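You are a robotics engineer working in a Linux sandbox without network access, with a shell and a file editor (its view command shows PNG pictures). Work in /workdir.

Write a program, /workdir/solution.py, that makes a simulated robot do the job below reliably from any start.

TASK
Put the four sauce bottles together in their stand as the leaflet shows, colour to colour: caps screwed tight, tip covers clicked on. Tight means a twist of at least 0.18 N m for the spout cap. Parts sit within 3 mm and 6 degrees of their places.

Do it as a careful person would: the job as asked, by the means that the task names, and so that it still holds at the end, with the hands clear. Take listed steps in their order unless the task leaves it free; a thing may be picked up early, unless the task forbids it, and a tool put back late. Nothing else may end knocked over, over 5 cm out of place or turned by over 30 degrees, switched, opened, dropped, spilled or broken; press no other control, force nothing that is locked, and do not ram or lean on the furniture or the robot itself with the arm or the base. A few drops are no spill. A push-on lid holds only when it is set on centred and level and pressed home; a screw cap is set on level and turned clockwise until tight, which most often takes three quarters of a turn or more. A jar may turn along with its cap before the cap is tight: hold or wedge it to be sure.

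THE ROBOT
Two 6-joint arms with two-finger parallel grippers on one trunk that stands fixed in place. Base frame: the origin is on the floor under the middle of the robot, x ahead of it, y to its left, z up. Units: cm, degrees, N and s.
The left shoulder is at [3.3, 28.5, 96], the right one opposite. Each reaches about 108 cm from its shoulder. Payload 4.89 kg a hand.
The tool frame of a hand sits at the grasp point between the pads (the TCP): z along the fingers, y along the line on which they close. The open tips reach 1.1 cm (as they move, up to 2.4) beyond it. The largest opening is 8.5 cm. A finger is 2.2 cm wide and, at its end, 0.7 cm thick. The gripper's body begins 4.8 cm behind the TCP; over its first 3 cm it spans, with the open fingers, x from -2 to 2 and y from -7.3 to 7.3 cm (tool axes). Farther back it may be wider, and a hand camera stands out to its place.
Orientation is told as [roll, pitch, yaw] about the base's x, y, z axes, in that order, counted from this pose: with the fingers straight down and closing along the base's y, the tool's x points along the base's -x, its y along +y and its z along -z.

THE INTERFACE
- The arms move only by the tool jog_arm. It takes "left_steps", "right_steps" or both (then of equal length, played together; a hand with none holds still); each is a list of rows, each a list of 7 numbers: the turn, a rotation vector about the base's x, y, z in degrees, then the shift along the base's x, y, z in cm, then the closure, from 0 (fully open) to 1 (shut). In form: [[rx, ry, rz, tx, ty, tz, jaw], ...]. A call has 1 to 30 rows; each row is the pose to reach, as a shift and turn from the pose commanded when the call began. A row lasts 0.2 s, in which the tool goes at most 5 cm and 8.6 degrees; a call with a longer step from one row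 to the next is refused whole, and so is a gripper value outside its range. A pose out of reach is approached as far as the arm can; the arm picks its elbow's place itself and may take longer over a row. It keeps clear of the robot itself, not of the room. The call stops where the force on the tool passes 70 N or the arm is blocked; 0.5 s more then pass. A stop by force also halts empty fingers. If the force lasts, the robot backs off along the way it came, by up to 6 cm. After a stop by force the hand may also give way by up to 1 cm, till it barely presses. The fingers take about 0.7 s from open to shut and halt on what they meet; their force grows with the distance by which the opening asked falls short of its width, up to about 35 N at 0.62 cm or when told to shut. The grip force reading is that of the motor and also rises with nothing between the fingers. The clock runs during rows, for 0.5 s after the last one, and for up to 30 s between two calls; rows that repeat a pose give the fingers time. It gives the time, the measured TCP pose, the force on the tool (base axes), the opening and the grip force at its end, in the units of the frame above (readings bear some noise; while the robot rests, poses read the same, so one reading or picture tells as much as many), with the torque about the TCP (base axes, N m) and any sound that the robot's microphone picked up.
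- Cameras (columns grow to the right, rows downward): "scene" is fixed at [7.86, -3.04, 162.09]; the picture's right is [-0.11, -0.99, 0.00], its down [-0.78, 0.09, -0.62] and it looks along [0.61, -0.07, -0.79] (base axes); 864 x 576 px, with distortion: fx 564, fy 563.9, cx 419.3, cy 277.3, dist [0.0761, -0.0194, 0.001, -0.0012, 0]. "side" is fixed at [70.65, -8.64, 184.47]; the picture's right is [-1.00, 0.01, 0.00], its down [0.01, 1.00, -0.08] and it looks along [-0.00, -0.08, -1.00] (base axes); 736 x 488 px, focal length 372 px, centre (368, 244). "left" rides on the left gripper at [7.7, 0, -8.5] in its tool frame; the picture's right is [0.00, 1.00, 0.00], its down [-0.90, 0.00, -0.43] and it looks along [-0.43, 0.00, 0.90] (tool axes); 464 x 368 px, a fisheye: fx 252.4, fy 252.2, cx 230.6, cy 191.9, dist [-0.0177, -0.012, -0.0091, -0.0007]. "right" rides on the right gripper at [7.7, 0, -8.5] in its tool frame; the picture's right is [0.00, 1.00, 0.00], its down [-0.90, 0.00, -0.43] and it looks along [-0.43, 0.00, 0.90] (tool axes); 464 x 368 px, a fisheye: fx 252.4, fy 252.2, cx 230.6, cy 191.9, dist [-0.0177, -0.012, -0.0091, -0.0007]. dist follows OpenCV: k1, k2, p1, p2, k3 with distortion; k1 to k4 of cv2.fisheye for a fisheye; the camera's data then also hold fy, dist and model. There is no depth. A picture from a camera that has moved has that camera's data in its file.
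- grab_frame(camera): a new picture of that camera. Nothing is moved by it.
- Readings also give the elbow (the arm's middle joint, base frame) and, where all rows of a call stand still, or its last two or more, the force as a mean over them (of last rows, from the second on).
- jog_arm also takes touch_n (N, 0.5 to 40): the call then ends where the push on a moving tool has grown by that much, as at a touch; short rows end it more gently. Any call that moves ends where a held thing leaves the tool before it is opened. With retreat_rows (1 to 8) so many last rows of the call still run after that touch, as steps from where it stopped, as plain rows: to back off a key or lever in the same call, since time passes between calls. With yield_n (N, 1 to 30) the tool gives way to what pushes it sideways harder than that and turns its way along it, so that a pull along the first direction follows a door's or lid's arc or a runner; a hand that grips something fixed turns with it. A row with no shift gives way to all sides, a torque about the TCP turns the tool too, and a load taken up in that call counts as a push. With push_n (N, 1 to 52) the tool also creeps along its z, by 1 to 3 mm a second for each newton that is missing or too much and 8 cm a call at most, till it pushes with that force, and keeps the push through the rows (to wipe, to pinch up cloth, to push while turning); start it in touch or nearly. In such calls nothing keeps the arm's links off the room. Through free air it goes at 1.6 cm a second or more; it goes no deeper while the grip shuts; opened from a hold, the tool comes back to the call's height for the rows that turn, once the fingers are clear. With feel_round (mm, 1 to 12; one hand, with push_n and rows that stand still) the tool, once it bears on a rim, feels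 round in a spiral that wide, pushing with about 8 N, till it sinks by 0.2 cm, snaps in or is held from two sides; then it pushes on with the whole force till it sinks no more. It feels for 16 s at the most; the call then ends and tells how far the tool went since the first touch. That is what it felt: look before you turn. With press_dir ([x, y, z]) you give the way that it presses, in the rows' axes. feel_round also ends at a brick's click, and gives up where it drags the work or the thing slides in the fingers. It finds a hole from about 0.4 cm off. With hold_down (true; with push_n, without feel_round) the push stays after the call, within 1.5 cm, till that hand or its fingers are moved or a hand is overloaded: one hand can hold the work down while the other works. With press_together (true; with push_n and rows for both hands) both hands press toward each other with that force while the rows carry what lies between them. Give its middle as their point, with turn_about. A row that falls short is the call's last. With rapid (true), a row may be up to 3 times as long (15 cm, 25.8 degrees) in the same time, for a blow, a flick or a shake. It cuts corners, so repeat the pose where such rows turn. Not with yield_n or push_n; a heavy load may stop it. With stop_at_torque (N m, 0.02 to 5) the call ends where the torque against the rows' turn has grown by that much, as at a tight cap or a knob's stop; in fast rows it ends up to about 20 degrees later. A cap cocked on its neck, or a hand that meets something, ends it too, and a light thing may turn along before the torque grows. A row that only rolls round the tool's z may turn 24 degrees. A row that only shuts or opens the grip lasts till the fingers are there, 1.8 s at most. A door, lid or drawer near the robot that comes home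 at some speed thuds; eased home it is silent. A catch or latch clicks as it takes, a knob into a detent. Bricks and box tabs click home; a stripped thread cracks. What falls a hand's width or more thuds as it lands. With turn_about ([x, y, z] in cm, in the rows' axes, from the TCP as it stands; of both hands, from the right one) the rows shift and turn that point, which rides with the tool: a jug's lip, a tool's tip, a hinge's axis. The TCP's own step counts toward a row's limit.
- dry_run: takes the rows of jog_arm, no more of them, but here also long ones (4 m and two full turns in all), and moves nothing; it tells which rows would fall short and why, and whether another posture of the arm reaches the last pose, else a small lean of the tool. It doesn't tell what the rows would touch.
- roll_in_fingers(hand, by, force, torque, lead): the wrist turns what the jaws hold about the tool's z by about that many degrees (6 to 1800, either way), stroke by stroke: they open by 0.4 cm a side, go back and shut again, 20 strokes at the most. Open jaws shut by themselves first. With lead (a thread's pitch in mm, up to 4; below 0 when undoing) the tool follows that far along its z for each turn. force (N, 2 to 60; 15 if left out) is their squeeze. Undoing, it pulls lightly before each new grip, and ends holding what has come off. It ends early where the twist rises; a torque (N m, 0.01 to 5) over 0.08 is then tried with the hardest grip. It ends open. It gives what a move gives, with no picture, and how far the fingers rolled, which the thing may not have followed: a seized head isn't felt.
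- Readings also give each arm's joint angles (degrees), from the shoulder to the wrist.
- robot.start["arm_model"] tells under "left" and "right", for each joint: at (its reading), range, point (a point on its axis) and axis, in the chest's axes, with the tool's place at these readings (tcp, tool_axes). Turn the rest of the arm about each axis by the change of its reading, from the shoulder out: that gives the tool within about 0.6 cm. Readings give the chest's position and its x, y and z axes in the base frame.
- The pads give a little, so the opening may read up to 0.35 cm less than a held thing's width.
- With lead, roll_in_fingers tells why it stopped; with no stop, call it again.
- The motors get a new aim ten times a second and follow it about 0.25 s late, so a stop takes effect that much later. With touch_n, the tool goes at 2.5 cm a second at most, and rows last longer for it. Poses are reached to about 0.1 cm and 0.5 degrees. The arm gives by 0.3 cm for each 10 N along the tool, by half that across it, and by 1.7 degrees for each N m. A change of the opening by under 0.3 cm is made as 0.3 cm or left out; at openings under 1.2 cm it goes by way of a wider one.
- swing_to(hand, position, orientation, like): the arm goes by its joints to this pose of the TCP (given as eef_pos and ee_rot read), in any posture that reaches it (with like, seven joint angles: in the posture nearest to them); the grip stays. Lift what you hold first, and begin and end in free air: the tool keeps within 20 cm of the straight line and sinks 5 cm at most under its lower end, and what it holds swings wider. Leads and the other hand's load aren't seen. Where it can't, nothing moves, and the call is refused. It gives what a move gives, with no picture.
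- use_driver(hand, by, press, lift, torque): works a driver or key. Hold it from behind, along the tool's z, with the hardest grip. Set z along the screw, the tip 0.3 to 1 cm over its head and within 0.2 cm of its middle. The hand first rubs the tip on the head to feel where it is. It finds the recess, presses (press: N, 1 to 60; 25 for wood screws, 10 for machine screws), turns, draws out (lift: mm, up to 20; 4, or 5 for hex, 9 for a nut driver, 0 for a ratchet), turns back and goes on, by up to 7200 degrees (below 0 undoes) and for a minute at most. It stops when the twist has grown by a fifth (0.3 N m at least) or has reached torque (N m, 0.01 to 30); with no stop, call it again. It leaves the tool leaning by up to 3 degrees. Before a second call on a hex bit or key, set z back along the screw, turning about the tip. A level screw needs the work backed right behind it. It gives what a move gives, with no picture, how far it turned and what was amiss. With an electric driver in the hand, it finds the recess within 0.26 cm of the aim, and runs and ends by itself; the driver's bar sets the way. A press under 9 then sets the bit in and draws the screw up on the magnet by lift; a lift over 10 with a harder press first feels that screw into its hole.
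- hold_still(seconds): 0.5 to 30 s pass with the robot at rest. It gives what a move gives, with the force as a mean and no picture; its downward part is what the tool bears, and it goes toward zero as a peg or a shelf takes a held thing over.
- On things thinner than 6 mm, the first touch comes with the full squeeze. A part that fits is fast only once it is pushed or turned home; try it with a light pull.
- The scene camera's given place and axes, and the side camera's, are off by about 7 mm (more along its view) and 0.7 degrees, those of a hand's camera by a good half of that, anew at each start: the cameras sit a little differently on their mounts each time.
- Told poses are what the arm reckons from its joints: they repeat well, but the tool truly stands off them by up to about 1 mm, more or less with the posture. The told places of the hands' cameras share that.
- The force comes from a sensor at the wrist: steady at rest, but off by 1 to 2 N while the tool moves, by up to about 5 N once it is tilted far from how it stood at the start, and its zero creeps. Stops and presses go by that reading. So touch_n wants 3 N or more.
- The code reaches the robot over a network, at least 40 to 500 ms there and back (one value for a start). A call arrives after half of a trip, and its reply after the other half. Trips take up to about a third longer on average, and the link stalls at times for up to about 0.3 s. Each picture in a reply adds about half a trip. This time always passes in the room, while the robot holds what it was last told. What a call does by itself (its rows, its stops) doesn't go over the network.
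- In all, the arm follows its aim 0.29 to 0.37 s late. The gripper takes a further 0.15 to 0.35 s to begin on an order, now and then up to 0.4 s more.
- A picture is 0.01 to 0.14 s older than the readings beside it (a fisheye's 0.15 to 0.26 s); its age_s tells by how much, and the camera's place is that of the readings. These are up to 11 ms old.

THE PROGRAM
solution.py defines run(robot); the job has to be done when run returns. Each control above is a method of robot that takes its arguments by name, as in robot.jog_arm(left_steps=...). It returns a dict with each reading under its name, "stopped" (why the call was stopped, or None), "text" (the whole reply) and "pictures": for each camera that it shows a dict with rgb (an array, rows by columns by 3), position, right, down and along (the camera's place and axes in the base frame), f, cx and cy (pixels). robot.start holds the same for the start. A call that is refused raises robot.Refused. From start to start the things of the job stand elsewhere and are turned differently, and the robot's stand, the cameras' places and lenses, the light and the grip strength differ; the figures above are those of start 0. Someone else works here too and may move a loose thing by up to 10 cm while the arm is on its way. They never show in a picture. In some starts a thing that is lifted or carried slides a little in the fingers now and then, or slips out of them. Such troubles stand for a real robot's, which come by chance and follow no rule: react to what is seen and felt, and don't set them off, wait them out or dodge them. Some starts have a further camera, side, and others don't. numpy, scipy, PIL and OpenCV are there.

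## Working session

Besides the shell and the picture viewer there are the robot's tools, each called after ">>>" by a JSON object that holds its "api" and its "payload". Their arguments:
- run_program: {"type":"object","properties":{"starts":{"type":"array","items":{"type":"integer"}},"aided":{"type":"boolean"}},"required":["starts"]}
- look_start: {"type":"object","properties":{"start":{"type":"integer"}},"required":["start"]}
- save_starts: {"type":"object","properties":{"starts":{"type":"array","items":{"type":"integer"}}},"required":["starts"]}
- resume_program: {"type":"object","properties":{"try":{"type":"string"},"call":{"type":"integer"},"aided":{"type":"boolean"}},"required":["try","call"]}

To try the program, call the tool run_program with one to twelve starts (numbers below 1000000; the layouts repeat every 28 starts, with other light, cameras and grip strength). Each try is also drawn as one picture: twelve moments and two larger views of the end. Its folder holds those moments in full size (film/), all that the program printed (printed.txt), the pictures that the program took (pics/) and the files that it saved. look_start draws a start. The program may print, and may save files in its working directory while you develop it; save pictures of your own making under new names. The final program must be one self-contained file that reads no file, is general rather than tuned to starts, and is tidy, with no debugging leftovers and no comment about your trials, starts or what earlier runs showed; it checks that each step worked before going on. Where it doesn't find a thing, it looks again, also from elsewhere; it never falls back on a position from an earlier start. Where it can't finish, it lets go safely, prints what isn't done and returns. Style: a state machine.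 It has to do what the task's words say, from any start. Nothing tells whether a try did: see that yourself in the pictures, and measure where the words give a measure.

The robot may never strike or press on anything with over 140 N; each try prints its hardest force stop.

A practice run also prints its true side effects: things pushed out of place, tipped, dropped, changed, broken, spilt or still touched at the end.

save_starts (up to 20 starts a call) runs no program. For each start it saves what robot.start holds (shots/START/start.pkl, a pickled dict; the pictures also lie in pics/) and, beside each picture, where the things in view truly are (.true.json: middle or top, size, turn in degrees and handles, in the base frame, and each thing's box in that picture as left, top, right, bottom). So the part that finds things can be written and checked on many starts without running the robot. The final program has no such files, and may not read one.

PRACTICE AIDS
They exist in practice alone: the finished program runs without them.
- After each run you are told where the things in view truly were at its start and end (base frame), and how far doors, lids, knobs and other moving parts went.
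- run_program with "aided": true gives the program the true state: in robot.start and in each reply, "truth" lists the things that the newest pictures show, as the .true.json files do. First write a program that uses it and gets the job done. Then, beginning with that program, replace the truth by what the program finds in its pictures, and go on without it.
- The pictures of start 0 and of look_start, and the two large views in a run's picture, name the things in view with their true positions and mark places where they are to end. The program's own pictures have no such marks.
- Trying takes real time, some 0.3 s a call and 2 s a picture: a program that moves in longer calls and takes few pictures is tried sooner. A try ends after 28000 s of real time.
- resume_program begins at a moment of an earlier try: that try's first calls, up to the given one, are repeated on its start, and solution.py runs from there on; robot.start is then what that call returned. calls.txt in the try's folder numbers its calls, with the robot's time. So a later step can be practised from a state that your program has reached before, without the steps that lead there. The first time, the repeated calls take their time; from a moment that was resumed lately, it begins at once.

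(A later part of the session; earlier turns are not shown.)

```bash
cd /workdir/dev; cat src/6_arm*; cat src/1_base*
```

```text
# --------------------------------------------------------------------------- moving the arms

PARKED = {"right": Pose(np.array([30.0, -55.0, 112.0]), aim(0)), "left": Pose(np.array([30.0, 55.0, 112.0]), aim(0))}
PARKED_ARMS = {hand: np.vstack([posture(hand, *pose).balls, placed(np.array(HAND_BODY), *pose)]) + [0, 0, 0, 1.5]
               for hand, pose in PARKED.items()}
ROW_SHIFT, ROW_TURN, ROW_ROLL, ROWS_PER_CALL = 3.5, 7.0, 18.0, 20
TRAVEL_MARGIN, APPROACH = 1.5, 4.5


class Link:
    """The robot, its newest readings, and the sounds that it has heard."""

    def __init__(self, robot):
        self.robot, self.reply, self.sounds = robot, robot.start, []

    def jog(self, **arguments):
        try:
            self.reply = self.robot.jog_arm(**arguments)
        except self.robot.Refused as refusal:
            raise Setback(f"a move was refused: {refusal}") from None
        self.sounds += [line for line in self.reply["text"].splitlines() if line.startswith("heard")]

    def heard(self, sound):
        return any(sound in line for line in self.sounds)


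def line(start, goal, step=ROW_SHIFT):
    """Poses along the straight way between two poses."""
    distance, angle = start.gap(goal)
    count = int(max(distance / step, angle / ROW_TURN)) + 1
    rotation, shift = turn_vector(goal.rotation @ start.rotation.T), goal.position - start.position
    return [Pose(start.position + shift * share, turn(rotation * share) @ start.rotation)
            for share in np.arange(1, count + 1) / count]


class Arm:
    """One arm with its gripper and its camera."""

    def __init__(self, link, hand, room):
        self.link, self.hand, self.room = link, hand, room
        self.other = self.lens = None
        self.opening = FULL_OPENING
        self.held = self.held_width = None

    def reading(self, name):
        return np.array(self.link.reply[f"{self.hand}_{name}"], float)

    @property
    def pose(self):
        rotation = Rotation.from_euler("xyz", self.reading("ee_rot"), degrees=True).as_matrix()
        return Pose(self.reading("eef_pos"), rotation @ FINGERS_DOWN)

    @property
    def stance(self):
        """The present posture, brought within the joint ranges that plans keep to."""
        return posture(self.hand, *self.pose, nearest=True)

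    @property
    def width(self):
        return float(self.reading("opening"))

    @property
    def load(self):
        """The held part in the base frame."""
        return self.held.carried(*self.pose)

    def torque_about(self, axis):
        """The torque on the hand about an upright axis."""
        lever = (self.pose.position - axis) / 100
        return (self.reading("wrist_torque") + np.cross(lever, self.reading("wrist_force")))[2]

    def joints(self, pose):
        found = posture(self.hand, *pose)
        return found.joints if found else None

    # ---- room to move

    def balls(self, pose, opening, held=None, nearest=False):
        """The arm, the hand and what it holds as balls; None if the pose is out of reach."""
        found = posture(self.hand, *pose, nearest)
        if found is None:
            return None
        outline = hand_balls(round(opening, 1))
        return np.vstack([found.balls, placed(np.vstack([outline, held.balls()]) if held else outline, *pose)])

    def clearance(self, poses, opening, held=None, skip=(), other=None):
        """For each pose the free distance to things and to the ground; other is the other arm unless it is parked."""
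        bodies = [self.balls(pose, opening, held) for pose in poses]
        if any(body is None for body in bodies):
            return np.full((2, len(poses)), -np.inf)
        points, radii = np.array(bodies)[..., :3], bodies[0][:, 3]
        other = PARKED_ARMS[self.other.hand] if other is None else other
        things = np.min([self.room.to_things(points, skip), norm(points * FLAT) - TRUNK_RADIUS,
                         (norm(points[..., None, :] - other[:, :3]) - other[:, 3]).min(-1) - 0.7], 0)
        return np.array([(things - radii).min(-1), (self.room.to_ground(points) - radii).min(-1)])

    def body(self):
        return self.balls(self.pose, self.width, self.held, nearest=True)

    def joint_path(self, poses):
        """Poses at most a row apart that lead through the given ones with even joint speeds."""
        path = []
        for start, goal in zip(poses, poses[1:]):
            first, last = self.joints(start), self.joints(goal)
            rough = [pose_of(self.hand, joints) for joints in np.linspace(first, last, 9)]
            gaps = np.array([a.gap(b) for a, b in zip(rough, rough[1:])]).max(0) / (ROW_SHIFT, ROW_TURN)
            if gaps.max() > 1e-3:
                between = np.linspace(first, last, int(gaps.max() * 8) + 2)[1:-1]
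                path += [pose_of(self.hand, joints) for joints in between] + [goal, goal]
        return path or [poses[-1]]

    def raised(self, pose, level):
        """A pose lifted until hand and load are above a level, and drawn in as far as the reach asks."""
        body = self.balls(pose, self.width, self.held)
        rise = max(level - (body[:, 2] - body[:, 3]).min(), 0)
        inward = unit((ARM_BASE[self.hand] - pose.position) * FLAT)
        candidates = (pose.shifted(UP * rise + inward * pull) for pull in np.arange(0, 25, 1.5))
        return next((candidate for candidate in candidates if self.joints(candidate) is not None), pose)

    def detours(self, start, goal):
        """Lists of poses to go by, the plainest first."""
        if norm((goal.position - start.position) * FLAT) < 7.5 and start.gap(goal)[1] < 25:
            yield []
        cruise = max([part.middle[2] + part.shape.size for part in self.room.loose] + [78.0]) + 1.5
        for level in sorted({cruise} | {level for level in (83.0, 88.0, 93.0, 97.0, 102.0) if level > cruise}):
            yield [self.raised(start, level), self.raised(goal, level)]
        for level, back in product((cruise, 93.0, 102.0), (8.0, 16.0)):
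            vias = [self.raised(start, level), self.raised(goal, level)]
            for way in (-self.room.stand.v, unit((ARM_BASE[self.hand] - goal.position) * FLAT)):
                drawn = [via.shifted(way * back) for via in vias]
                for middle in (drawn[:1], drawn[1:], drawn):
                    yield [vias[0], *middle, vias[1]]
                yield [vias[0], drawn[1], goal.shifted(way * back)]
                yield [start.shifted(way * back), drawn[0], vias[1]]

    def route(self, goal):
        """A free way to a pose; the margin may be smaller only close to its ends."""
        start = pose_of(self.hand, self.stance.joints)
        lead_in = line(self.pose, start) if self.joints(self.pose) is None else []
        if self.joints(start) is None or self.joints(goal) is None:
            raise Setback(f"the {self.hand} arm does not reach its place")
        if self.room.stand is None:
            return lead_in + self.joint_path([start, goal])
        opening, other = max(self.width, self.opening), self.other.body()
        for vias in self.detours(start, goal):
            if any(self.joints(via) is None for via in vias):
                continue
            path = self.joint_path([start, *vias, goal])
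            fine = [start] + [pose for a, b in zip([start] + path, path) for pose in line(a, b, 1.8)]
            free = self.clearance(fine, opening, self.held, other=other).min(0)
            run = np.cumsum([0] + [norm(b.position - a.position) for a, b in zip(fine, fine[1:])])
            needed = np.minimum(np.minimum(free[0] + 0.1 * run, free[-1] + 0.1 * (run[-1] - run)) - 0.3, TRAVEL_MARGIN)
            if np.isfinite(free).all() and (free >= needed).all():
                return lead_in + path
        raise Setback(f"the {self.hand} arm has no free way")

    # ---- moves

    def jog(self, rows, **options):
        """Play rows of (turn, shift); tells why they were stopped, if they were."""
        closure = 1 - self.opening / FULL_OPENING
        steps = [[float(value) for value in (*rotation, *shift, closure)] for rotation, shift in rows]
        self.link.jog(**{f"{self.hand}_steps": steps}, **options)
        if self.held and self.width < self.held_width - 0.45:
            raise Setback(f"the {self.held} has slipped")
        return self.link.reply["stopped"]

    def follow(self, path, **options):
        for first in range(0, len(path), ROWS_PER_CALL):
            position, rotation = self.pose
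            stop = self.jog([(turn_vector(pose.rotation @ rotation.T), pose.position - position)
                             for pose in path[first:first + ROWS_PER_CALL]], **options)
            if stop:
                return stop
        return None

    def shift(self, offset, step=2.0, **options):
        """Move by an offset from the pose that was last commanded."""
        count = min(int(norm(offset) / step) + 1, 28)
        return self.jog([(np.zeros(3), offset * min(n / count, 1)) for n in range(1, count + 2)], **options)

    def back_off(self, offset):
        """Move clear of a contact; a stop on the way does not keep the hand there."""
        goal = self.pose.shifted(offset)
        if self.shift(offset):
            self.follow(line(self.pose, goal, 2.0))

    def glide(self, goal, touch=6.0):
        """Go straight to a pose, gently; tells whether it was reached without a touch."""
        self.follow(line(self.pose, goal, 1.5) + [goal], touch_n=touch)
        return self.pose.gap(goal)[0] < 0.3

    def settle(self, goal):
        """Go to a pose close by, as exactly as the arm can."""
        for _ in range(2):
            distance, angle = self.pose.gap(goal)
            if distance < 0.08 and angle < 0.6:
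                break
            if self.follow(line(self.pose, goal, 2.0) + [goal]):
                raise Setback(f"the {self.hand} hand met something")

    def travel(self, goal, opening=None):
        if opening is not None:
            self.opening = opening
        for _ in range(2):
            stop = self.follow(self.route(goal) + [goal])
            if stop and "held thing" not in stop:
                raise Setback(f"the {self.hand} arm was stopped on its way: {stop}")
            distance, angle = self.pose.gap(goal)
            if distance < 0.5 and angle < 2:
                return
        raise Setback(f"the {self.hand} arm did not get to its place")

    def room_to_turn(self, axis, way):
        """How far the hand can turn about an upright axis, counterclockwise if way is 1 and clockwise if it is -1."""
        start, before = self.pose, self.stance.joints
        skip = [part for part in self.room.parts if norm((part.middle - axis) * FLAT) < 1]
        for angle in range(10, 330, 10):
            pose = start.turned(UP * way * angle, axis)
            joints = self.joints(pose)
            if (joints is None or abs(joints[5]) > JOINT_RANGE[5, 1] - 6 or abs(joints - before).max() > 30
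                    or self.clearance([pose], max(self.width, self.opening), skip=skip).min() < 0.1):
                break
            before = joints
        return angle - 10

    def twist(self, angle, axis, step=None, **options):
        """Turn about an upright axis; tells why it was stopped, if it was."""
        step = step or (ROW_ROLL if self.pose.lean < 1.8 else ROW_TURN)
        for part in np.diff(np.linspace(0, angle, int(abs(angle) / step / 27) + 2)):
            count = int(abs(part) / step) + 1
            pivot = [float(value) for value in (axis - self.pose.position) * FLAT]
            stop = self.jog([(UP * part * min(n / count, 1), np.zeros(3)) for n in range(1, count + 3)],
                            turn_about=pivot, **options)
            if stop:
                return stop
        return None

    def feel_down(self, depth, step=0.12, force=4):
        """Go down by up to a depth; tells whether the hand or its load has touched something."""
        return bool(self.shift(-UP * depth, step, touch_n=force))

    def withdraw(self):
        """Move up and back, out of the place where the fingers have worked."""
        self.back_off(APPROACH * unit(UP - self.pose.rotation[:, 2]))

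    def park(self):
        if self.pose.gap(PARKED[self.hand])[0] > 2:
            self.travel(PARKED[self.hand])

    def grip(self, opening):
        self.opening = opening
        self.jog([(np.zeros(3), np.zeros(3))] * 3)

    def release(self, opening):
        self.held = None
        self.grip(opening)

    def still_holds(self):
        """Shut the fingers again; tells whether they find something between them."""
        self.held_width = 0.0
        self.grip(0.0)
        self.held_width = self.width
        return self.width > 0.2

    # ---- pictures

    def picture(self):
        return self.link.robot.grab_frame(camera=self.hand)["pictures"][self.hand]

    def look(self):
        return View(self.picture(), self.lens, self.width)

    def look_at(self, point, spots, skip=(), side=None):
        """Look at a point from a free place that puts it at one of some spots of the tool frame.

        If side is given, the camera is to look down at a slant from that side.
        """
        outward, now = azimuth_of(point - ARM_BASE[self.hand]), self.stance.joints
        leans = [(0, 0)] + [(lean, outward + off) for lean in (15, 30, 45) for off in (0, -50, 50)]
        options = []
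        for (rank, spot), (lean, toward), yaw in product(enumerate(spots), leans, range(0, 360, 30)):
            rotation = aim(yaw, lean, toward)
            pose = Pose(point - rotation @ spot, rotation)
            joints = self.joints(pose)
            if joints is not None:
                cost = rank + lean / 20 + abs(joints[5]) / 120 + abs(joints - now).max() / 200
                cost += (abs(angle_between(pose.eye - point, UP) - 22) if side is None
                         else 2 * angle_between(pose.eye - point, 0.55 * side + UP)) / 25
                options.append((cost, len(options), pose))
        for _, _, pose in sorted(options):
            if (self.clearance([pose], FULL_OPENING, self.held, other=self.other.body()).min() > TRAVEL_MARGIN
                    and not self.room.hides(pose.eye, point, skip)):
                self.travel(pose, None if self.held else max(self.opening, 6.0))
                return self.look()
        raise Setback(f"the {self.hand} hand has no place to look from")
"""Put four sauce bottles together in their stand, colour to colour.

The program is a state machine (class Job). It surveys the table with the hand cameras and then
works through the leaflet: bottles, neck seals, drip valves, spout caps, tightening, tip covers.
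Each part is looked at right before it is taken, again in the hand, and once more in its place.

Units are cm, degrees, N and N m. Places are in the robot's base frame unless told otherwise.
"""
from collections import Counter, namedtuple
from contextlib import suppress
from functools import lru_cache, partial
from itertools import combinations, cycle, permutations, product
from math import acos, asin, atan2, cos, degrees, hypot, radians, sin, sqrt

import cv2
import numpy as np
from scipy.ndimage import map_coordinates
from scipy.optimize import differential_evolution, least_squares, linear_sum_assignment
from scipy.spatial.transform import Rotation

HANDS = ("right", "left")
UP = np.array([0.0, 0.0, 1.0])
FLAT = np.array([1.0, 1.0, 0.0])


class Setback(Exception):
    """A step did not work; it may be tried again after a fresh look."""


# ---------------------------------------------------------------------------------- geometry

def norm(v):
    return np.linalg.norm(v, axis=-1)


def unit(v):
    v = np.asarray(v, float)
    return v / (norm(v)[..., None] + 1e-12)


def heading(azimuth):
    return np.array([cos(radians(azimuth)), sin(radians(azimuth)), 0.0])


def azimuth_of(v):
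    return degrees(atan2(v[1], v[0]))


def angle_between(a, b):
    return degrees(acos(np.clip(unit(a) @ unit(b), -1, 1)))


def turn(vector):
    """The rotation matrix of a rotation vector in degrees."""
    return cv2.Rodrigues(np.radians(np.asarray(vector, float)))[0]


def turn_vector(matrix):
    return Rotation.from_matrix(matrix).as_rotvec(degrees=True)


def swing(a, b):
    """The shortest rotation vector that takes direction a to direction b."""
    return unit(np.cross(a, b)) * angle_between(a, b)


def across(axis):
    """Two unit vectors at right angles to an axis and to each other."""
    first = unit(np.cross(axis, UP if abs(axis[2]) < 0.9 else [1.0, 0.0, 0.0]))
    return first, np.cross(axis, first)


def at_height(point, z):
    return np.array([point[0], point[1], z], float)


def grid(*ranges):
    """All points of a lattice, one per row."""
    return np.stack(np.meshgrid(*ranges, indexing="ij"), -1).reshape(-1, len(ranges))


def span(half, step):
    return np.arange(-round(half / step), round(half / step) + 1) * step


def box_distance(offset, half):
    """The signed distance to a box, of points given from its middle along its axes."""
    excess = np.abs(offset) - half
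    return norm(np.maximum(excess, 0)) + np.minimum(excess.max(-1), 0)


class Frame:
    """An origin with two level axes, u and v."""

    def __init__(self, origin, yaw):
        self.origin, self.yaw = np.asarray(origin, float), yaw
        self.u, self.v = heading(yaw), heading(yaw + 90)
        self.axes = np.array([self.u, self.v, UP])

    def point(self, local):
        return self.origin + np.asarray(local, float) @ self.axes

    def local(self, points):
        return (points - self.origin) @ self.axes.T


# --------------------------------------------------------------------------------- the robot

FINGERS_DOWN = np.diag([-1.0, 1.0, -1.0])
FULL_OPENING = 8.53
PAD_HALF_WIDTH = 1.1
ARM_BASE = {"right": np.array([6.0, -42.0, 96.0]), "left": np.array([6.0, 42.0, 96.0])}
UPPER_ARM, FOREARM, WRIST_SIDE, WRIST_STEP, WRIST_TO_TCP = 42.5, 39.2, 13.4, 10.0, 24.2
JOINT_RANGE = np.array([[-165, 165], [-90, 107], [14, 159], [-61, 268], [20, 160], [-171, 171]])
CAMERA_PLACE = np.array([7.7, 0.0, -8.5])
CAMERA_AXES = Rotation.from_matrix(np.array([[0, 1, 0], [-0.902, 0, -0.4316], [-0.4316, 0, 0.902]]).T).as_matrix()
HAND_BODY = [(0, 0, z, 4.1) for z in (-13, -16, -19, -22, -25, -27)] + [
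    (0, 0, -9, 2.2), (2.6, 0, -11.3, 1.3), (5.2, 0, -11.5, 1.0), (8.1, 0, -10, 1.9), (-4.3, 0.7, -9.7, 1.8),
    (-4.3, -0.7, -9.7, 1.8), (-4.2, 0, -11.3, 2.0)]
TRUNK_RADIUS = 7.0

Posture = namedtuple("Posture", "joints balls")


class Pose(namedtuple("Pose", "position rotation")):
    def shifted(self, offset):
        return Pose(self.position + offset, self.rotation)

    def turned(self, vector, about):
        return Pose(about + turn(vector) @ (self.position - about), turn(vector) @ self.rotation)

    def gap(self, other):
        """The distance and the angle to another pose."""
        return norm(other.position - self.position), norm(turn_vector(other.rotation @ self.rotation.T))

    @property
    def lean(self):
        return angle_between(self.rotation[:, 2], -UP)

    @property
    def eye(self):
        return self.position + self.rotation @ CAMERA_PLACE


def aim(yaw, lean=0.0, toward=0.0):
    """A tool orientation: fingers down and turned by yaw, then leant toward an azimuth."""
    return turn(np.cross(heading(toward), UP) * lean) @ turn(UP * yaw) @ FINGERS_DOWN


def plumb(rotation):
    """The nearest tool orientation with the fingers straight down."""
    return turn(swing(rotation[:, 2], -UP)) @ rotation


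def reach_of_tips(opening):
    """How far the finger tips stand beyond the TCP at an opening."""
    return sqrt(5.75 ** 2 - (opening / 2 - 0.55) ** 2) - 3.3


def posture(hand, position, rotation, nearest=False):
    """The joint angles of a pose and balls that fill the arm; out of reach that is None, or the nearest posture."""
    side = 1 if hand == "right" else -1
    base, forward = ARM_BASE[hand], rotation[:, 2]
    wrist = position - WRIST_TO_TCP * forward - base
    radius = hypot(wrist[0], wrist[1])
    if radius < 25 and not nearest:
        return None
    pan = atan2(wrist[1], wrist[0]) - side * asin(WRIST_SIDE / radius)
    out, lateral = np.array([cos(pan), sin(pan), 0]), np.array([-sin(pan), cos(pan), 0])
    pitch = atan2(-(forward @ out), -forward[2])
    step = cos(pitch) * out - sin(pitch) * UP
    inner = wrist - WRIST_STEP * step
    ahead, above = inner @ out, inner[2]
    bend = (ahead ** 2 + above ** 2 - UPPER_ARM ** 2 - FOREARM ** 2) / (2 * UPPER_ARM * FOREARM)
    elbow = acos(max(-1.0, min(bend, 1.0)))
    lift = atan2(ahead, above) - atan2(FOREARM * sin(elbow), UPPER_ARM + FOREARM * cos(elbow))
    joints = np.degrees([side * pan, lift, elbow, lift + elbow - pitch, acos(side * forward @ lateral),
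                         atan2(side * step @ rotation[:, 1], -step @ rotation[:, 0])])
    if nearest:
        joints = np.clip(joints, *(JOINT_RANGE + [0.01, -0.01]).T)
    elif (joints < JOINT_RANGE[:, 0]).any() or (joints > JOINT_RANGE[:, 1]).any():
        return None
    end = ahead * out + above * UP
    knee = UPPER_ARM * (sin(lift) * out + cos(lift) * UP)
    centres = [wrist - 5 * step, inner, inner - 3 * step, (inner + end) / 2, end - 3 * side * lateral,
               end, end + (knee - end) / 6, end + (knee - end) / 3]
    upper = [15 * side * lateral + knee * share for share in (0, 0.25, 0.5, 0.75, 1)]
    return Posture(joints, np.c_[base + np.array(centres + upper), [4.8] * len(centres) + [7.0] * len(upper)])


def pose_of(hand, joints):
    """The pose that joint angles give."""
    side = 1 if hand == "right" else -1
    lift, elbow, fold, tilt, roll = np.radians(joints[1:])
    out, lateral, pitch = heading(side * joints[0]), heading(side * joints[0] + 90), lift + elbow - fold
    step = cos(pitch) * out - sin(pitch) * UP
    forward = side * cos(tilt) * lateral - sin(tilt) * (sin(pitch) * out + cos(pitch) * UP)
    x_axis = -cos(roll) * step - side * sin(roll) * np.cross(forward, step)
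    wrist = sum(length * (sin(angle) * out + cos(angle) * UP) for length, angle in ((UPPER_ARM, lift),
                                                                                  (FOREARM, lift + elbow)))
    wrist += ARM_BASE[hand] + side * WRIST_SIDE * lateral + WRIST_STEP * step
    return Pose(wrist + WRIST_TO_TCP * forward, np.array([x_axis, np.cross(forward, x_axis), forward]).T)


@lru_cache(maxsize=64)
def hand_balls(opening):
    """Balls (x, y, z, radius) in the tool frame that outline the hand at an opening."""
    inner, tip = opening / 2, reach_of_tips(opening)
    finger = [(x, inner + y, tip - back, 0.0) for x in (-PAD_HALF_WIDTH, 0, PAD_HALF_WIDTH)
              for y, back in ((0, 0), (0.7, 0), (0, 1.2), (1.3, 0.65), (0, 2.4), (1.3, 1.8), (1.3, 3))]
    for x in (-0.8, 0.8):
        finger += [(x, inner + 1.0, tip - 4.9, 1.0), (x, (inner + 2.3) / 2, tip / 2 - 6.5, 1.1)]
        for share in (0, 0.33, 0.67, 1):
            finger.append((x * 0.8, (1 - share) * (inner + 2.45) + share * 6.3,
                           (1 - share) * (tip - 5.1) - share * 8.4, 0.8))
    finger += [(0, 1.2, -6.5, 1.8), (0, 3.2, -8.7, 1.8)]
    return np.array(finger + [(x, -y, z, r) for x, y, z, r in finger] + HAND_BODY)


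def placed(balls, position, rotation):
    """Balls of the tool frame in the base frame."""
    return np.c_[position + balls[:, :3] @ rotation.T, balls[:, 3]]
```

```bash
cd /workdir/dev; cat harness.py; cat use.sh; cat t.sh; cat tr.py; ls /workdir; ls /workdir/tries 2>/dev/null | tail -20
```

```text
"""Development wrapper: logs calls, pictures and truth, saves the job at each step for resuming."""
import sys, os, pickle, time, traceback, glob
sys.path.insert(0,'/workdir/dev')
import numpy as np
import sol as S
np.set_printoptions(precision=2,suppress=True,linewidth=200)
import copyreg, cv2
copyreg.pickle(S.Shape,lambda x:(eval,("__import__('sol').SHAPES[%r]"%min(S.SHAPES,key=lambda k:abs(S.SHAPES[k].height-x.height)),)))
copyreg.pickle(S.Arm,lambda a:(str,(a.hand,)))
class Proxy:
    def __init__(s,r,n=0):
        s.r=r; s.start=r.start; s.Refused=r.Refused; s.n=n; s.calls=open('trace.txt','w'); s.job=None; s.state=''; s.last=r.start; s.k=0; s.t0=time.time()
        os.makedirs('log',exist_ok=True)
    def jog_arm(s,**kw):
        s.k+=1
        if s.k>s.most or time.time()-s.t0>s.secs: raise Stop
        kw=s.inject(kw)
        L=s.r.jog_arm(**kw); s.n+=1; s.last=L
        h='left' if 'left_steps' in kw else 'right'; rows=kw[h+'_steps']
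        ex=[l for l in L['text'].split('\n') if l.startswith('heard')]
        print(s.n,s.state,h[0],len(rows),np.round(rows[-1],2),{k:(np.round(v,2) if k=='turn_about' else v) for k,v in kw.items() if 'steps' not in k},'->',L[h+'_eef_pos'],L[h+'_ee_rot'],'F',L[h+'_wrist_force'],'T',L[h+'_wrist_torque'],'w',L[h+'_opening'],L['stopped'] or '',ex or '','t',L['t'],file=s.calls,flush=True)
        if (ex and 'snap' not in ex[0]) or 'held thing' in str(L['stopped']) and s.state not in('push_seal','let_go'): print('   ',s.n,s.state,ex,str(L['stopped'])[:60])
        return L
    def inject(s,kw):
        "test of the recoveries: let go of the load on the way"
        j=s.job; h='left' if 'left_steps' in kw else 'right'; rows=kw[h+'_steps']; a=[a for a in j.arms if a.hand==h][0]
        first=s.before=='pick_up'; s.before=s.state
        if not(first and a.held and s.state in('bring','set_aside') and len(rows)>=8 and len(kw)==1 and s.drop.get(j.kind,0)>0 and j.setbacks[j.step]<1): return kw
        s.drop[j.kind]-=1; n=int(s.rng.integers(2,min(len(rows)-2,9))); c=max(0,1-(a.width+0.9)/8.53); out=rows[:n]
        if j.kind=='bottle':
            out=rows[:min(n,6)]; w=a.pose.rotation[:,0]*s.rng.choice([-1,1])
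            out+=[list(map(float,S.turn_vector(S.turn(w*7*k)@S.turn(out[-1][:3]))))+out[-1][3:] for k in range(1,8)]; out+=[out[-1][:6]+[0.0]]*5
        else: out+=[r[:6]+[c] for r in rows[n:n+2]]; out+=[out[-1]]*3
        out+=[out[-1][:6]+[1.0]]*5; print('    injected drop',s.n+1,j.kind)
        return {h+'_steps':out}
    def grab_frame(s,camera):
        r=s.r.grab_frame(camera=camera); s.n+=1
        j=s.job; a=[a for a in j.arms if a.hand==camera][0]
        e=dict(tag=f'{s.n} {s.state} {j.sauce} {j.kind}',n=s.n,state=s.state,cam=camera,pic=dict(r['pictures'][camera],rgb=cv2.imencode('.png',r['pictures'][camera]['rgb'])[1].ravel()),truth=r.get('truth'),read={k:v for k,v in s.last.items() if k not in('pictures','text','truth')},kind=j.kind,sauce=j.sauce,part=j.part,held=a.held,room=j.room,mount=None if a.lens is None else (a.lens.mount,a.lens.white,a.lens.offset))
        pickle.dump(e,open(f'log/{s.n:04d}.pkl','wb')); print(s.n,s.state,'picture',camera,file=s.calls,flush=True)
        return r
STATES='survey next_step find_part search pick_up set_aside bring set_on let_go level_seal push_seal run_down click_on check_fit hold_bottle tighten recover finish give_up'.split()
class Stop(Exception): pass
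def run(robot,resume=None,until=None,limit=None,verbose=True,most=1800,secs=4000,only=None,drop={},hook=None):
    P=Proxy(robot); P.drop=dict(drop); P.before=''; P.rng=np.random.default_rng(int(abs(robot.start['right_eef_pos'][0])*100)); P.most=most; P.secs=secs; job=S.Job(P); P.job=job
    if resume:
        d=pickle.load(open(glob.glob(f'/workdir/runs/{resume[0]}*/log/job{resume[1]:04d}.pkl')[0],'rb')); P.n=resume[1]
        job.room.__dict__.update(d['room'].__dict__); job.tight=d['tight']
        for a,(lens,op) in zip(job.arms,d['arms']): a.lens=lens; a.opening=op
    if hook: exec(hook,dict(job=job,room=job.room,S=S,np=np))
    def wrap(name):
        f=getattr(S.Job,name)
        def g():
            P.state=name
            if name=='next_step':
                pickle.dump(dict(room=job.room,tight=job.tight,arms=[(a.lens,a.opening) for a in job.arms]),open(f'log/job{P.n:04d}.pkl','wb'))
            n=P.n; r=f(job)
            if name=='next_step':
                if verbose: print(f'[{P.n}] {job.sauce} {job.kind} t={P.last["t"]}',flush=True)
                if until and job.kind==until: raise Stop
            if name=='find_part' and job.grasp and verbose and r and r.__name__=='pick_up':
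                g=job.grasp; print('   ',n,job.part.middle,'tilt %.0f az %.0f'%(job.part.tilt,S.azimuth_of(job.part.axis)),g.arm.hand,g.purpose,S.HOLDS[job.kind].index(g.hold),'lean %.0f'%g.pose.lean)
            if name=='survey' and only:
                def hard(x):
                    G=[S.plan_grasp(job.arms,p,x) for p in job.room.loose if p.colour==x and p.kind in('cap','cover')]
                    return max(g.cost if g else 99 for g in G)
                job.abandoned=set(sorted(S.SAUCES,key=hard)[:4-only])
            if name=='search': print('   ',n,'search')
            if limit and sum(job.setbacks.values())>=limit: raise Stop
            return r
        g.__name__=name; setattr(job,name,g)
    for n in [n for n in dir(S.Job) if n in STATES or n in getattr(S,'MORE',())]: wrap(n)
    if resume: job.survey=job.next_step
    try: job.run()
    except Stop: print('stopped by harness')
    except Exception: traceback.print_exc(file=sys.stdout)
    print('calls',P.n,'t',P.last['t'],'cpu %.0f'%time.process_time(),'setbacks',sum(job.setbacks.values()))
#!/bin/bash
# use.sh 'keyword arguments of harness.run'
cd /workdir; dev/build.sh
cat > solution.py <<F
import sys; sys.path.insert(0,'/workdir/dev')
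import harness
def run(robot): harness.run(robot,$1)
F
#!/bin/bash
# t.sh run lo hi : short trace
awk -v a=$2 -v b=$3 '$1>=a && $1<=b' /workdir/runs/$1*/trace.txt | sed -E "s/'turn_about': array\(\[[^]]*\]\),? ?//; s/stopped in row/STOP/; s/\((left|right) hand\): the//; s/; the commanded pose.*one//; s/ +/ /g; s/\{\} //; s/ force on the tool changed by//" | cut -c1-${4:-200}
"tr.py RUN lo hi word [scale cols]: truth changes of things whose name holds a word, and the pictures"
from m import *
R,lo,hi,w=sys.argv[1],int(sys.argv[2]),int(sys.argv[3]),sys.argv[4]; sc=float(sys.argv[5]) if len(sys.argv)>5 else .56; ims=[]; seen=None
for n in range(lo,hi+1):
    if not os.path.exists(rundir(R)+f'/log/{n:04d}.pkl'): continue
    e=entry(R,n); T={(tuple(t['centre']),t.get('tilt')) for t in e['truth'] if w in t['name']}; p=e['part']
    print(n,e['state'],e['sauce'],sorted(T-seen) if seen is not None else '','| est',p and (p.middle.round(1),round(p.tilt),round(S.azimuth_of(p.axis)))); seen=(seen or set())|T
    ims.append(show(e,sc))
save(ims,int(sys.argv[6]) if len(sys.argv)>6 else 5)
dev
pics
runs
shots
solution.py
start0
tmp
```

```bash
cd /workdir/dev; ls ../runs | tail -12; cat ../runs/049_start56/printed.txt | head -60; ./t.sh 049_start56 140 175 230
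```

```text
044_start71
045_start71
046_start72
046_start73
047_start72
047_start73
048_start73
048_start74
049_start56
049_start58
049_start61
049_start65
    118 bring ['heard: thud'] stopped in row 16 (right hand): the held thing left the tool
Setback in bring: the black seal has slipped.
    126 search
Setback in check_fit: the black seal is not seen in its place.
Setback in search: the black seal is nowhere to be seen.
Setback in search: the black seal is nowhere to be seen.
Setback in search: the black seal is nowhere to be seen.
    374 set_aside [] stopped in row 18 (right hand): the held thing left the tool
Setback in set_aside: the brown cap has slipped.
    377 search
The brown cap is tight at 0.39 N m.
The red cap is tight at 0.36 N m.
The green cap is tight at 0.35 N m.
Not done: seal (yellow), valve (yellow), cap (yellow), tightening of the cap (yellow), cover (yellow).
calls 718 t 1563.7 cpu 101 setbacks 6
140 search r 8 [-0.21 0.07 0.3 18. -5.92 0.03 0. ] -> [63.04, -16.0, 107.02] [0.0, 0.0, 45.1] F [0.1, -0.6, -0.3] T [0.08, 0.01, 0.03] w 8.5 t 297.4
141 search picture right
142 search r 9 [ 0. 0. -35.1 5.96 -20. -0.02 0. ] -> [68.95, -35.97, 106.98] [-0.3, -0.3, 10.0] F [0.4, 0.4, -0.5] T [-0.06, 0.07, 0.01] w 8.5 t 300.2
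143 search picture right
144 search r 8 [ 0.3 -19.8 -19.75 10.05 13.97 0.02 0. ] -> [79.01, -21.96, 107.01] [0.4, -19.6, -10.1] F [-1.5, -0.9, -0.3] T [0.13, -0.26, 0.09] w 8.5 t 302.7
145 search picture right
146 find_part r 19 [ 20.6 10.09 -108.74 -19.08 4.02 -25.36 0. ] -> [59.95, -17.99, 81.66] [-0.2, -0.1, -119.8] F [0.5, -0.1, -0.2] T [0.02, 0.09, 0.01] w 8.5 t 309.6
147 find_part picture right
148 find_part r 20 [ 0.28 -0.11 136.18 1.23 1.28 -0.01 0. ] -> [61.17, -16.71, 81.67] [0.1, 0.1, 16.5] F [0.5, -0.6, -0.6] T [0.08, 0.07, 0.0] w 8.5 t 314.6
149 find_part r 4 [-0.05 -0.13 13.5 0.12 0.13 -0.02 0. ] -> [61.29, -16.57, 81.58] [0.1, -0.1, 29.7] F [-0.5, -0.3, -0.4] T [0.03, -0.06, 0.0] w 8.5 t 316.1
150 find_part picture right
151 pick_up r 15 [ -0.09 0.12 -74.77 -2.09 -2.77 -2.28 0.79] -> [59.18, -19.34, 79.3] [-0.1, 0.2, -45.0] F [0.3, -0.4, -0.1] T [0.06, 0.04, 0.02] w 1.85 t 320.6
152 pick_up picture right
153 pick_up r 5 [-0.07 -0.21 -0.07 0.01 -0.02 -4.5 0.79] {'touch_n': 6.0} -> [59.16, -19.34, 74.81] [-0.1, -0.3, -45.0] F [0.2, -0.8, -0.1] T [0.13, 0.02, 0.0] w 1.85 t 324.3
154 pick_up r 13 [ 0. 0. 0. -0. -0. -0.7 0.79] {'touch_n': 4} -> [59.16, -19.35, 74.42] [-0.1, -0.3, -45.0] F [-0.1, 0.6, 1.0] T [-0.07, 0.0, 0.02] w 1.85 STOP 10 as much as was asked; the commanded pose now lies on the row's line
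155 pick_up r 3 [0. 0. 0. 0. 0. 0. 1.] -> [59.16, -19.35, 74.42] [-0.1, -0.3, -45.0] F [0.0, 0.6, 0.8] T [-0.07, -0.01, 0.02] w 0.66 t 328.9
156 pick_up r 4 [ 0. 0. 0. -0.01 0.01 4.5 1. ] -> [59.21, -19.33, 78.92] [-0.1, -0.3, -45.0] F [-0.5, -1.0, -0.9] T [0.14, -0.08, 0.0] w 0.66 t 330.5
157 bring r 20 [ 0.11 0.33 89.77 8.37 16.12 13.5 1. ] -> [67.54, -3.25, 92.33] [0.3, 0.0, 44.8] F [-0.5, -0.4, -0.4] T [0.05, -0.08, 0.01] w 0.66 t 335.4
158 bring picture right
159 set_on r 3 [-0.21 -0.21 -0. -2.02 -2.14 0. 1. ] -> [65.57, -5.37, 92.4] [-0.1, 0.3, 44.8] F [0.4, 0.1, -1.1] T [-0.01, 0.07, 0.02] w 0.66 t 337.1
160 set_on r 2 [ 0.28 -0.14 -0. -0.05 -0.02 -0.07 1. ] -> [65.45, -5.35, 92.32] [-0.4, -0.1, 44.8] F [0.3, -0.5, -0.3] T [0.08, 0.04, 0.01] w 0.66 t 338.3
161 set_on r 3 [ 0.21 0.35 0. 0.07 -0.04 -3.25 1. ] -> [65.57, -5.41, 89.1] [0.2, 0.0, 44.8] F [0.5, -0.2, -0.2] T [0.05, 0.06, 0.03] w 0.66 t 339.6
162 set_on r 25 [ 0. 0. 0. -0. -0. -2.8 1. ] {'touch_n': 4} -> [65.64, -5.4, 88.35] [0.2, 0.0, 44.8] F [0.6, 0.2, 0.8] T [-0.04, 0.05, 0.03] w 0.66 STOP 10 as much as was asked; the commanded pose now lies on the row's line, as fa
163 let_go r 3 [0. 0. 0. 0. 0. 0. 0.79] -> [65.55, -5.41, 88.35] [0.2, 0.0, 44.8] F [0.4, -0.5, 0.4] T [0.06, 0.03, 0.01] w 1.78 t 343.8
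164 let_go r 3 [0. 0. 0. 0. 0. 2. 0.79] -> [65.54, -5.42, 90.35] [0.2, 0.0, 44.8] F [-0.3, -0.6, -0.7] T [0.07, -0.03, 0.0] w 1.78 t 345.2
165 push_seal r 3 [-0.14 -0.14 0. -1.42 1.42 -0.75 0.57] -> [64.14, -4.0, 89.54] [0.2, 0.0, 44.8] F [0.7, -0.3, -0.4] T [0.06, 0.08, 0.03] w 3.67 t 346.6
166 push_seal r 18 [ 0. 0. 0. -0. -0. -3.26 0.57] {'touch_n': 18} -> [64.14, -4.02, 86.39] [0.1, 0.0, 44.8] F [-0.2, 0.5, 2.3] T [-0.07, -0.08, 0.02] w 3.71 t 351.0
167 push_seal r 5 [0. 0. 0. 0. 0. 6. 0.57] -> [64.16, -4.0, 92.35] [0.2, 0.0, 44.8] F [-0.1, 0.6, -0.4] T [-0.08, -0.02, 0.0] w 3.67 t 352.8
168 check_fit r 3 [0. 0. 0. 0. 0. 0. 0.3] -> [64.16, -4.0, 92.35] [0.2, 0.0, 44.8] F [-0.2, 0.2, -0.4] T [-0.02, -0.03, 0.0] w 5.98 t 354.5
169 check_fit picture right
170 check_fit r 5 [ -0.16 -0.12 -14.8 0.83 0.5 0.35 0.3 ] -> [64.99, -3.51, 92.65] [0.0, -0.2, 29.8] F [-0.7, -0.4, -0.6] T [0.06, -0.09, 0.03] w 5.98 t 356.7
171 check_fit picture right
172 check_fit r 15 [-0.21 0.06 90.2 -1.37 0.38 0.05 0.3 ] -> [63.6, -3.13, 92.72] [-0.1, 0.0, 120.1] F [-0.2, 0.0, 0.2] T [0.02, -0.03, 0.01] w 5.98 t 360.9
173 check_fit picture right
174 recover r 3 [0. 0. 0. 0. 0. 0. 0.16] -> [63.6, -3.13, 92.73] [-0.1, 0.0, 120.1] F [-0.2, -0.4, 0.1] T [0.07, -0.01, 0.02] w 7.21 t 363.0
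175 recover r 4 [ 0. 0. 0. -0. -0. 4.5 0.16] -> [63.64, -3.11, 97.22] [-0.2, 0.0, 120.1] F [0.0, 0.2, -0.8] T [-0.01, -0.01, -0.01] w 7.21 t 364.6
```

```bash
cd /workdir/dev; cat ../runs/049_start58/printed.txt | cut -c1-200
```

```text
    106 bring ['heard: thud'] stopped in row 10 (right hand): the held thing left the tool
Setback in bring: the black seal has slipped.
    109 search
Setback in check_fit: the black seal is not seen in its place.
    240 search
Setback in check_fit: the black seal is not seen in its place.
Setback in check_fit: the black seal is not seen in its place.
    584 set_aside ['heard: thud'] stopped in row 11 (right hand): the held thing left the tool
Setback in set_aside: the green cap has slipped.
    592 search
The brown cap is tight at 0.38 N m.
The yellow cap is tight at 0.50 N m.
The red cap is tight at 0.37 N m.
The green cap is tight at 0.34 N m.
    750 bring ['heard: thud'] stopped in row 19 (right hand): the held thing left the tool
Setback in bring: the brown cover has slipped.
    753 search
    788 bring ['heard: thud'] stopped in row 16 (right hand): the held thing left the tool
Setback in bring: the brown cover has slipped.
    791 search
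    891 search
    909 bring [] stopped in row 9 (right hand): the held thing left the tool;
Setback in bring: the red cover has slipped.
    912 search
Setback in find_part: there is no way to take the red cover.
Setback in find_part: there is no way to take the red cover.
Setback in find_part: there is no way to take the red cover.
Setback in find_part: there is no way to take the red cover.
Setback in find_part: there is no way to take the red cover.
Setback in find_part: there is no way to take the red cover.
Setback in find_part: there is no way to take the red cover.
Not done: cover (red).
calls 1007 t 2273.1 cpu 188 setbacks 15
```

```bash
cd /workdir/dev; ./py tr.py 049_start58 100 330 seal 0.42 8 | cut -c1-220
```

```text
101 pick_up brown  | est (array([50.8, 15.8, 73.6]), 0, 0)
115 search brown [((57.5, 19.0, 73.4), 14)] | est (array([60.8, 19.8, 86.9]), 0, -90)
117 search brown [] | est (array([60.8, 19.8, 86.9]), 0, -90)
123 find_part brown [] | est (array([57.6, 18.9, 73.6]), 0, 0)
126 find_part brown [] | est (array([57.6, 18.9, 73.6]), 0, 0)
128 pick_up brown [] | est (array([57.5, 18.9, 73.3]), 13, 136)
137 bring brown [((68.5, 19.3, 90.4), 1)] | est (array([57.5, 18.9, 73.3]), 13, 137)
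148 check_fit brown [((61.4, 22.5, 73.4), 165)] | est (array([57.5, 18.9, 73.3]), 13, 137)
150 check_fit brown [] | est (array([57.5, 18.9, 73.3]), 13, 137)
152 check_fit brown [] | est (array([57.5, 18.9, 73.3]), 13, 137)
157 find_part yellow [] | est (array([45.3, 29.8, 73.6]), 0, 0)
160 find_part yellow [] | est (array([45.3, 29.8, 73.6]), 0, 0)
162 pick_up yellow [] | est (array([45.1, 30. , 73.6]), 0, 0)
169 bring yellow [((73.6, 14.5, 90.2), 0)] | est (array([45.1, 30. , 73.6]), 0, 0)
181 check_fit yellow [((71.5, 12.5, 84.4), 0)] | est (array([45.1, 30. , 73.6]), 0, 0)
183 find_part red [] | est (array([43.9, 22.2, 73.6]), 0, 0)
186 find_part red [] | est (array([43.9, 22.2, 73.6]), 0, 0)
188 pick_up red [] | est (array([43.7, 22.2, 73.6]), 0, 0)
195 bring red [((79.8, 7.6, 90.2), 0)] | est (array([43.7, 22.2, 73.6]), 0, 0)
205 check_fit red [((76.8, 7.5, 84.4), 0)] | est (array([43.7, 22.2, 73.6]), 0, 0)
207 check_fit red [] | est (array([43.7, 22.2, 73.6]), 0, 0)
209 check_fit red [] | est (array([43.7, 22.2, 73.6]), 0, 0)
212 find_part green [] | est (array([51.5, 23.6, 73.6]), 0, 0)
215 find_part green [] | est (array([51.5, 23.6, 73.6]), 0, 0)
217 pick_up green [] | est (array([51.5, 23.6, 73.6]), 0, 0)
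223 bring green [((81.9, 5.7, 90.2), 0)] | est (array([51.5, 23.6, 73.6]), 0, 0)
234 check_fit green [((82.0, 2.7, 84.6), 0)] | est (array([51.5, 23.6, 73.6]), 0, 0)
237 find_part brown [] | est (array([66.3, 17.1, 84.4]), 0, 0)
240 find_part brown [] | est (array([66.3, 17.1, 84.4]), 0, 0)
245 search brown [] | est (array([66.3, 17.1, 84.4]), 0, 0)
247 search brown [] | est (array([66.3, 17.1, 84.4]), 0, 0)
249 search brown [] | est (array([66.3, 17.1, 84.4]), 0, 0)
254 search brown [] | est (array([66.3, 17.1, 84.4]), 0, 0)
256 search brown [] | est (array([66.3, 17.1, 84.4]), 0, 0)
258 search brown [] | est (array([66.3, 17.1, 84.4]), 0, 0)
260 search brown [] | est (array([66.3, 17.1, 84.4]), 0, 0)
263 find_part brown [] | est (array([61.4, 22.1, 73.6]), 0, 0)
267 find_part brown [] | est (array([61.4, 22.1, 73.6]), 0, 0)
269 pick_up brown [] | est (array([61.4, 22.4, 73.3]), 14, 137)
277 bring brown [((68.4, 19.5, 90.4), 178)] | est (array([61.4, 22.4, 73.3]), 14, 140)
287 check_fit brown [((66.2, 17.4, 85.6), 148)] | est (array([61.4, 22.4, 73.3]), 14, 140)
289 check_fit brown [] | est (array([61.4, 22.4, 73.3]), 14, 140)
291 check_fit brown [] | est (array([61.4, 22.4, 73.3]), 14, 140)
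295 find_part brown [] | est (array([66.3, 17.2, 84.4]), 0, 0)
298 find_part brown [] | est (array([66.3, 17.2, 84.4]), 0, 0)
308 check_fit brown [((66.5, 17.5, 85.6), 162), ((71.6, 12.6, 84.4), 0), ((76.9, 7.6, 84.4), 0), ((81.9, 2.7, 84.6), 0)] | est (array([66.3, 17.2, 85.6]), 33, 137)
310 check_fit brown [] | est (array([66.3, 17.2, 85.6]), 33, 137)
312 check_fit brown [] | est (array([66.3, 17.2, 85.6]), 33, 137)
317 find_part brown [] | est (array([66.3, 17.2, 84.4]), 0, 0)
320 find_part brown [] | est (array([66.3, 17.2, 84.4]), 0, 0)
329 check_fit brown [((66.4, 17.5, 84.4), 180)] | est (array([66.5, 17.3, 85.3]), 24, 113)
```

```bash
cd /workdir/dev; for r in 049_start56 049_start58 049_start61 049_start65; do echo $r; grep -E "let_go r 3 \[0. 0. 0. 0. 0. 0. 0.(79|81)" -B1 ../runs/$r/trace.txt | grep set_on | sed -E 's/.*^([0-9]+) .*-> (\[[^]]*\]).* w ([0-9.]+).*/\1 \2 \3/' ; done; cat m.py
```

```text
049_start56
049_start58
049_start61
049_start65
import sys,pickle,cv2,numpy as np,glob,os
sys.path.insert(0,'/workdir/dev'); import sol as S
np.set_printoptions(precision=2,suppress=True,linewidth=200)
def rundir(run): return sorted(glob.glob(f'/workdir/runs/{run}*'))[0]
def load(f):
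    e=pickle.load(open(f,'rb'))
    if e['pic']['rgb'].ndim==1: e['pic']['rgb']=cv2.imdecode(e['pic']['rgb'],1)
    return e
def entries(run): return [load(f) for f in sorted(glob.glob(rundir(run)+'/log/[0-9]*.pkl'))]
def entry(run,n): return load(rundir(run)+f'/log/{n:04d}.pkl')
def pose(e):
    h=e['cam']; return S.Pose(np.array(e['read'][h+'_eef_pos']),S.Rotation.from_euler('xyz',e['read'][h+'_ee_rot'],degrees=True).as_matrix()@S.FINGERS_DOWN)
def view(e):
    l=S.Lens(e['pic'])
    if e['mount']:
        l.mount,l.white=e['mount'][:2]
        if len(e['mount'])>2: l.offset=e['mount'][2]
        else: l.offset=(pose(e).eye-e['pic']['position'])@S.told_axes(e['pic']); l.mount=l.mount+np.r_[0.07*S.CAMERA_AXES[0],0,0,0]
    return S.View(e['pic'],l,e['read'][e['cam']+'_opening'])
def save(ims,cols,name='a'):
    ims=list(ims); H=max(i.shape[0] for i in ims); W=max(i.shape[1] for i in ims)
    ims=[np.pad(i,((0,H-i.shape[0]),(0,W-i.shape[1]),(0,0))) for i in ims]
    cols=min(cols,len(ims))
    while len(ims)%cols: ims.append(ims[0]*0)
    cv2.imwrite(f'/workdir/tmp/{name}.png',np.vstack([np.hstack(ims[r:r+cols]) for r in range(0,len(ims),cols)])[...,::-1])
def show(e,sc=1,parts=(),pts=None,centre=None,half=60,g=0.8):
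    v=view(e); im=(255*(e['pic']['rgb']/255)**g).astype('u1'); o=np.zeros(2)
    if centre is not None:
        c=v.project(np.array(centre,float)).round().astype(int); c=np.clip(c,half,[464-half,368-half]); o=c-half; im=im[o[1]:o[1]+2*half,o[0]:o[0]+2*half]
    im=cv2.resize(im,None,fx=sc,fy=sc,interpolation=cv2.INTER_CUBIC)
    P=[]
    for p in parts:
        a,b=S.across(p.axis); t=np.radians(np.arange(0,360,10))[:,None]
        rings=[(r,h) for r,h in p.shape.outline if r>0] if p.kind!='seal' else [(1.8,.25),(2.3,.25)]
        P+=[p.point(h)+r*(a*np.cos(t)+b*np.sin(t)) for r,h in rings]
    if pts is not None: P.append(np.reshape(pts,(-1,3)))
    if P:
        for q in (v.project(np.vstack(P))-o+0.5)*sc-0.5: cv2.circle(im,tuple(int(round(x)) for x in q),0 if sc<2 else 1,(255,0,255),-1)
    cv2.putText(im,e['tag'],(5,14),0,0.45,(0,255,0),1); return im
if __name__=='__main__':
    run=sys.argv[1]; sc=float(sys.argv[2]); cols=int(sys.argv[3]); ns=[int(x) for x in sys.argv[4:]]
    E=[entry(run,n) for n in ns] if ns else entries(run)
    save([show(e,sc) for e in E],cols)
import json, functools
def pure_pic(run,n):
    f=glob.glob(rundir(run)+f'/pics/{n:03d}_*.png')[0]; p=json.load(open(f[:-4]+'.json')); p['rgb']=cv2.imread(f)[...,::-1].copy(); p['cam']=f[:-4].split('_')[-1]
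    R=S.told_axes(p)@S.CAMERA_AXES.T; p['pose']=S.Pose(np.array(p['position'])-R@(S.CAMERA_PLACE+([.08,.06,.07] if p['cam']=='right' else [0,.02,.04])),R); return p
@functools.lru_cache(None)
def pure_lens(run,cam):
    ns=[int(os.path.basename(f)[:3]) for f in sorted(glob.glob(rundir(run)+f'/pics/???_{cam}.png'))][1:5 if cam=='right' else 4]; P=[pure_pic(run,n) for n in ns]
    l=S.Lens(P[0]); l.calibrate(P,[p['pose'] for p in P]); return l
def pure_entry(run,n,opening,**more):
    p=pure_pic(run,n); h=p['cam']; l=pure_lens(run,h)
    return dict(tag=f'{run[-2:]} {n}',run=run,n=n,cam=h,pic=p,mount=(l.mount,l.white,l.offset),read={h+'_eef_pos':p['pose'].position,h+'_ee_rot':S.Rotation.from_matrix(p['pose'].rotation@S.FINGERS_DOWN).as_euler('xyz',degrees=True),h+'_opening':opening},**more)
```

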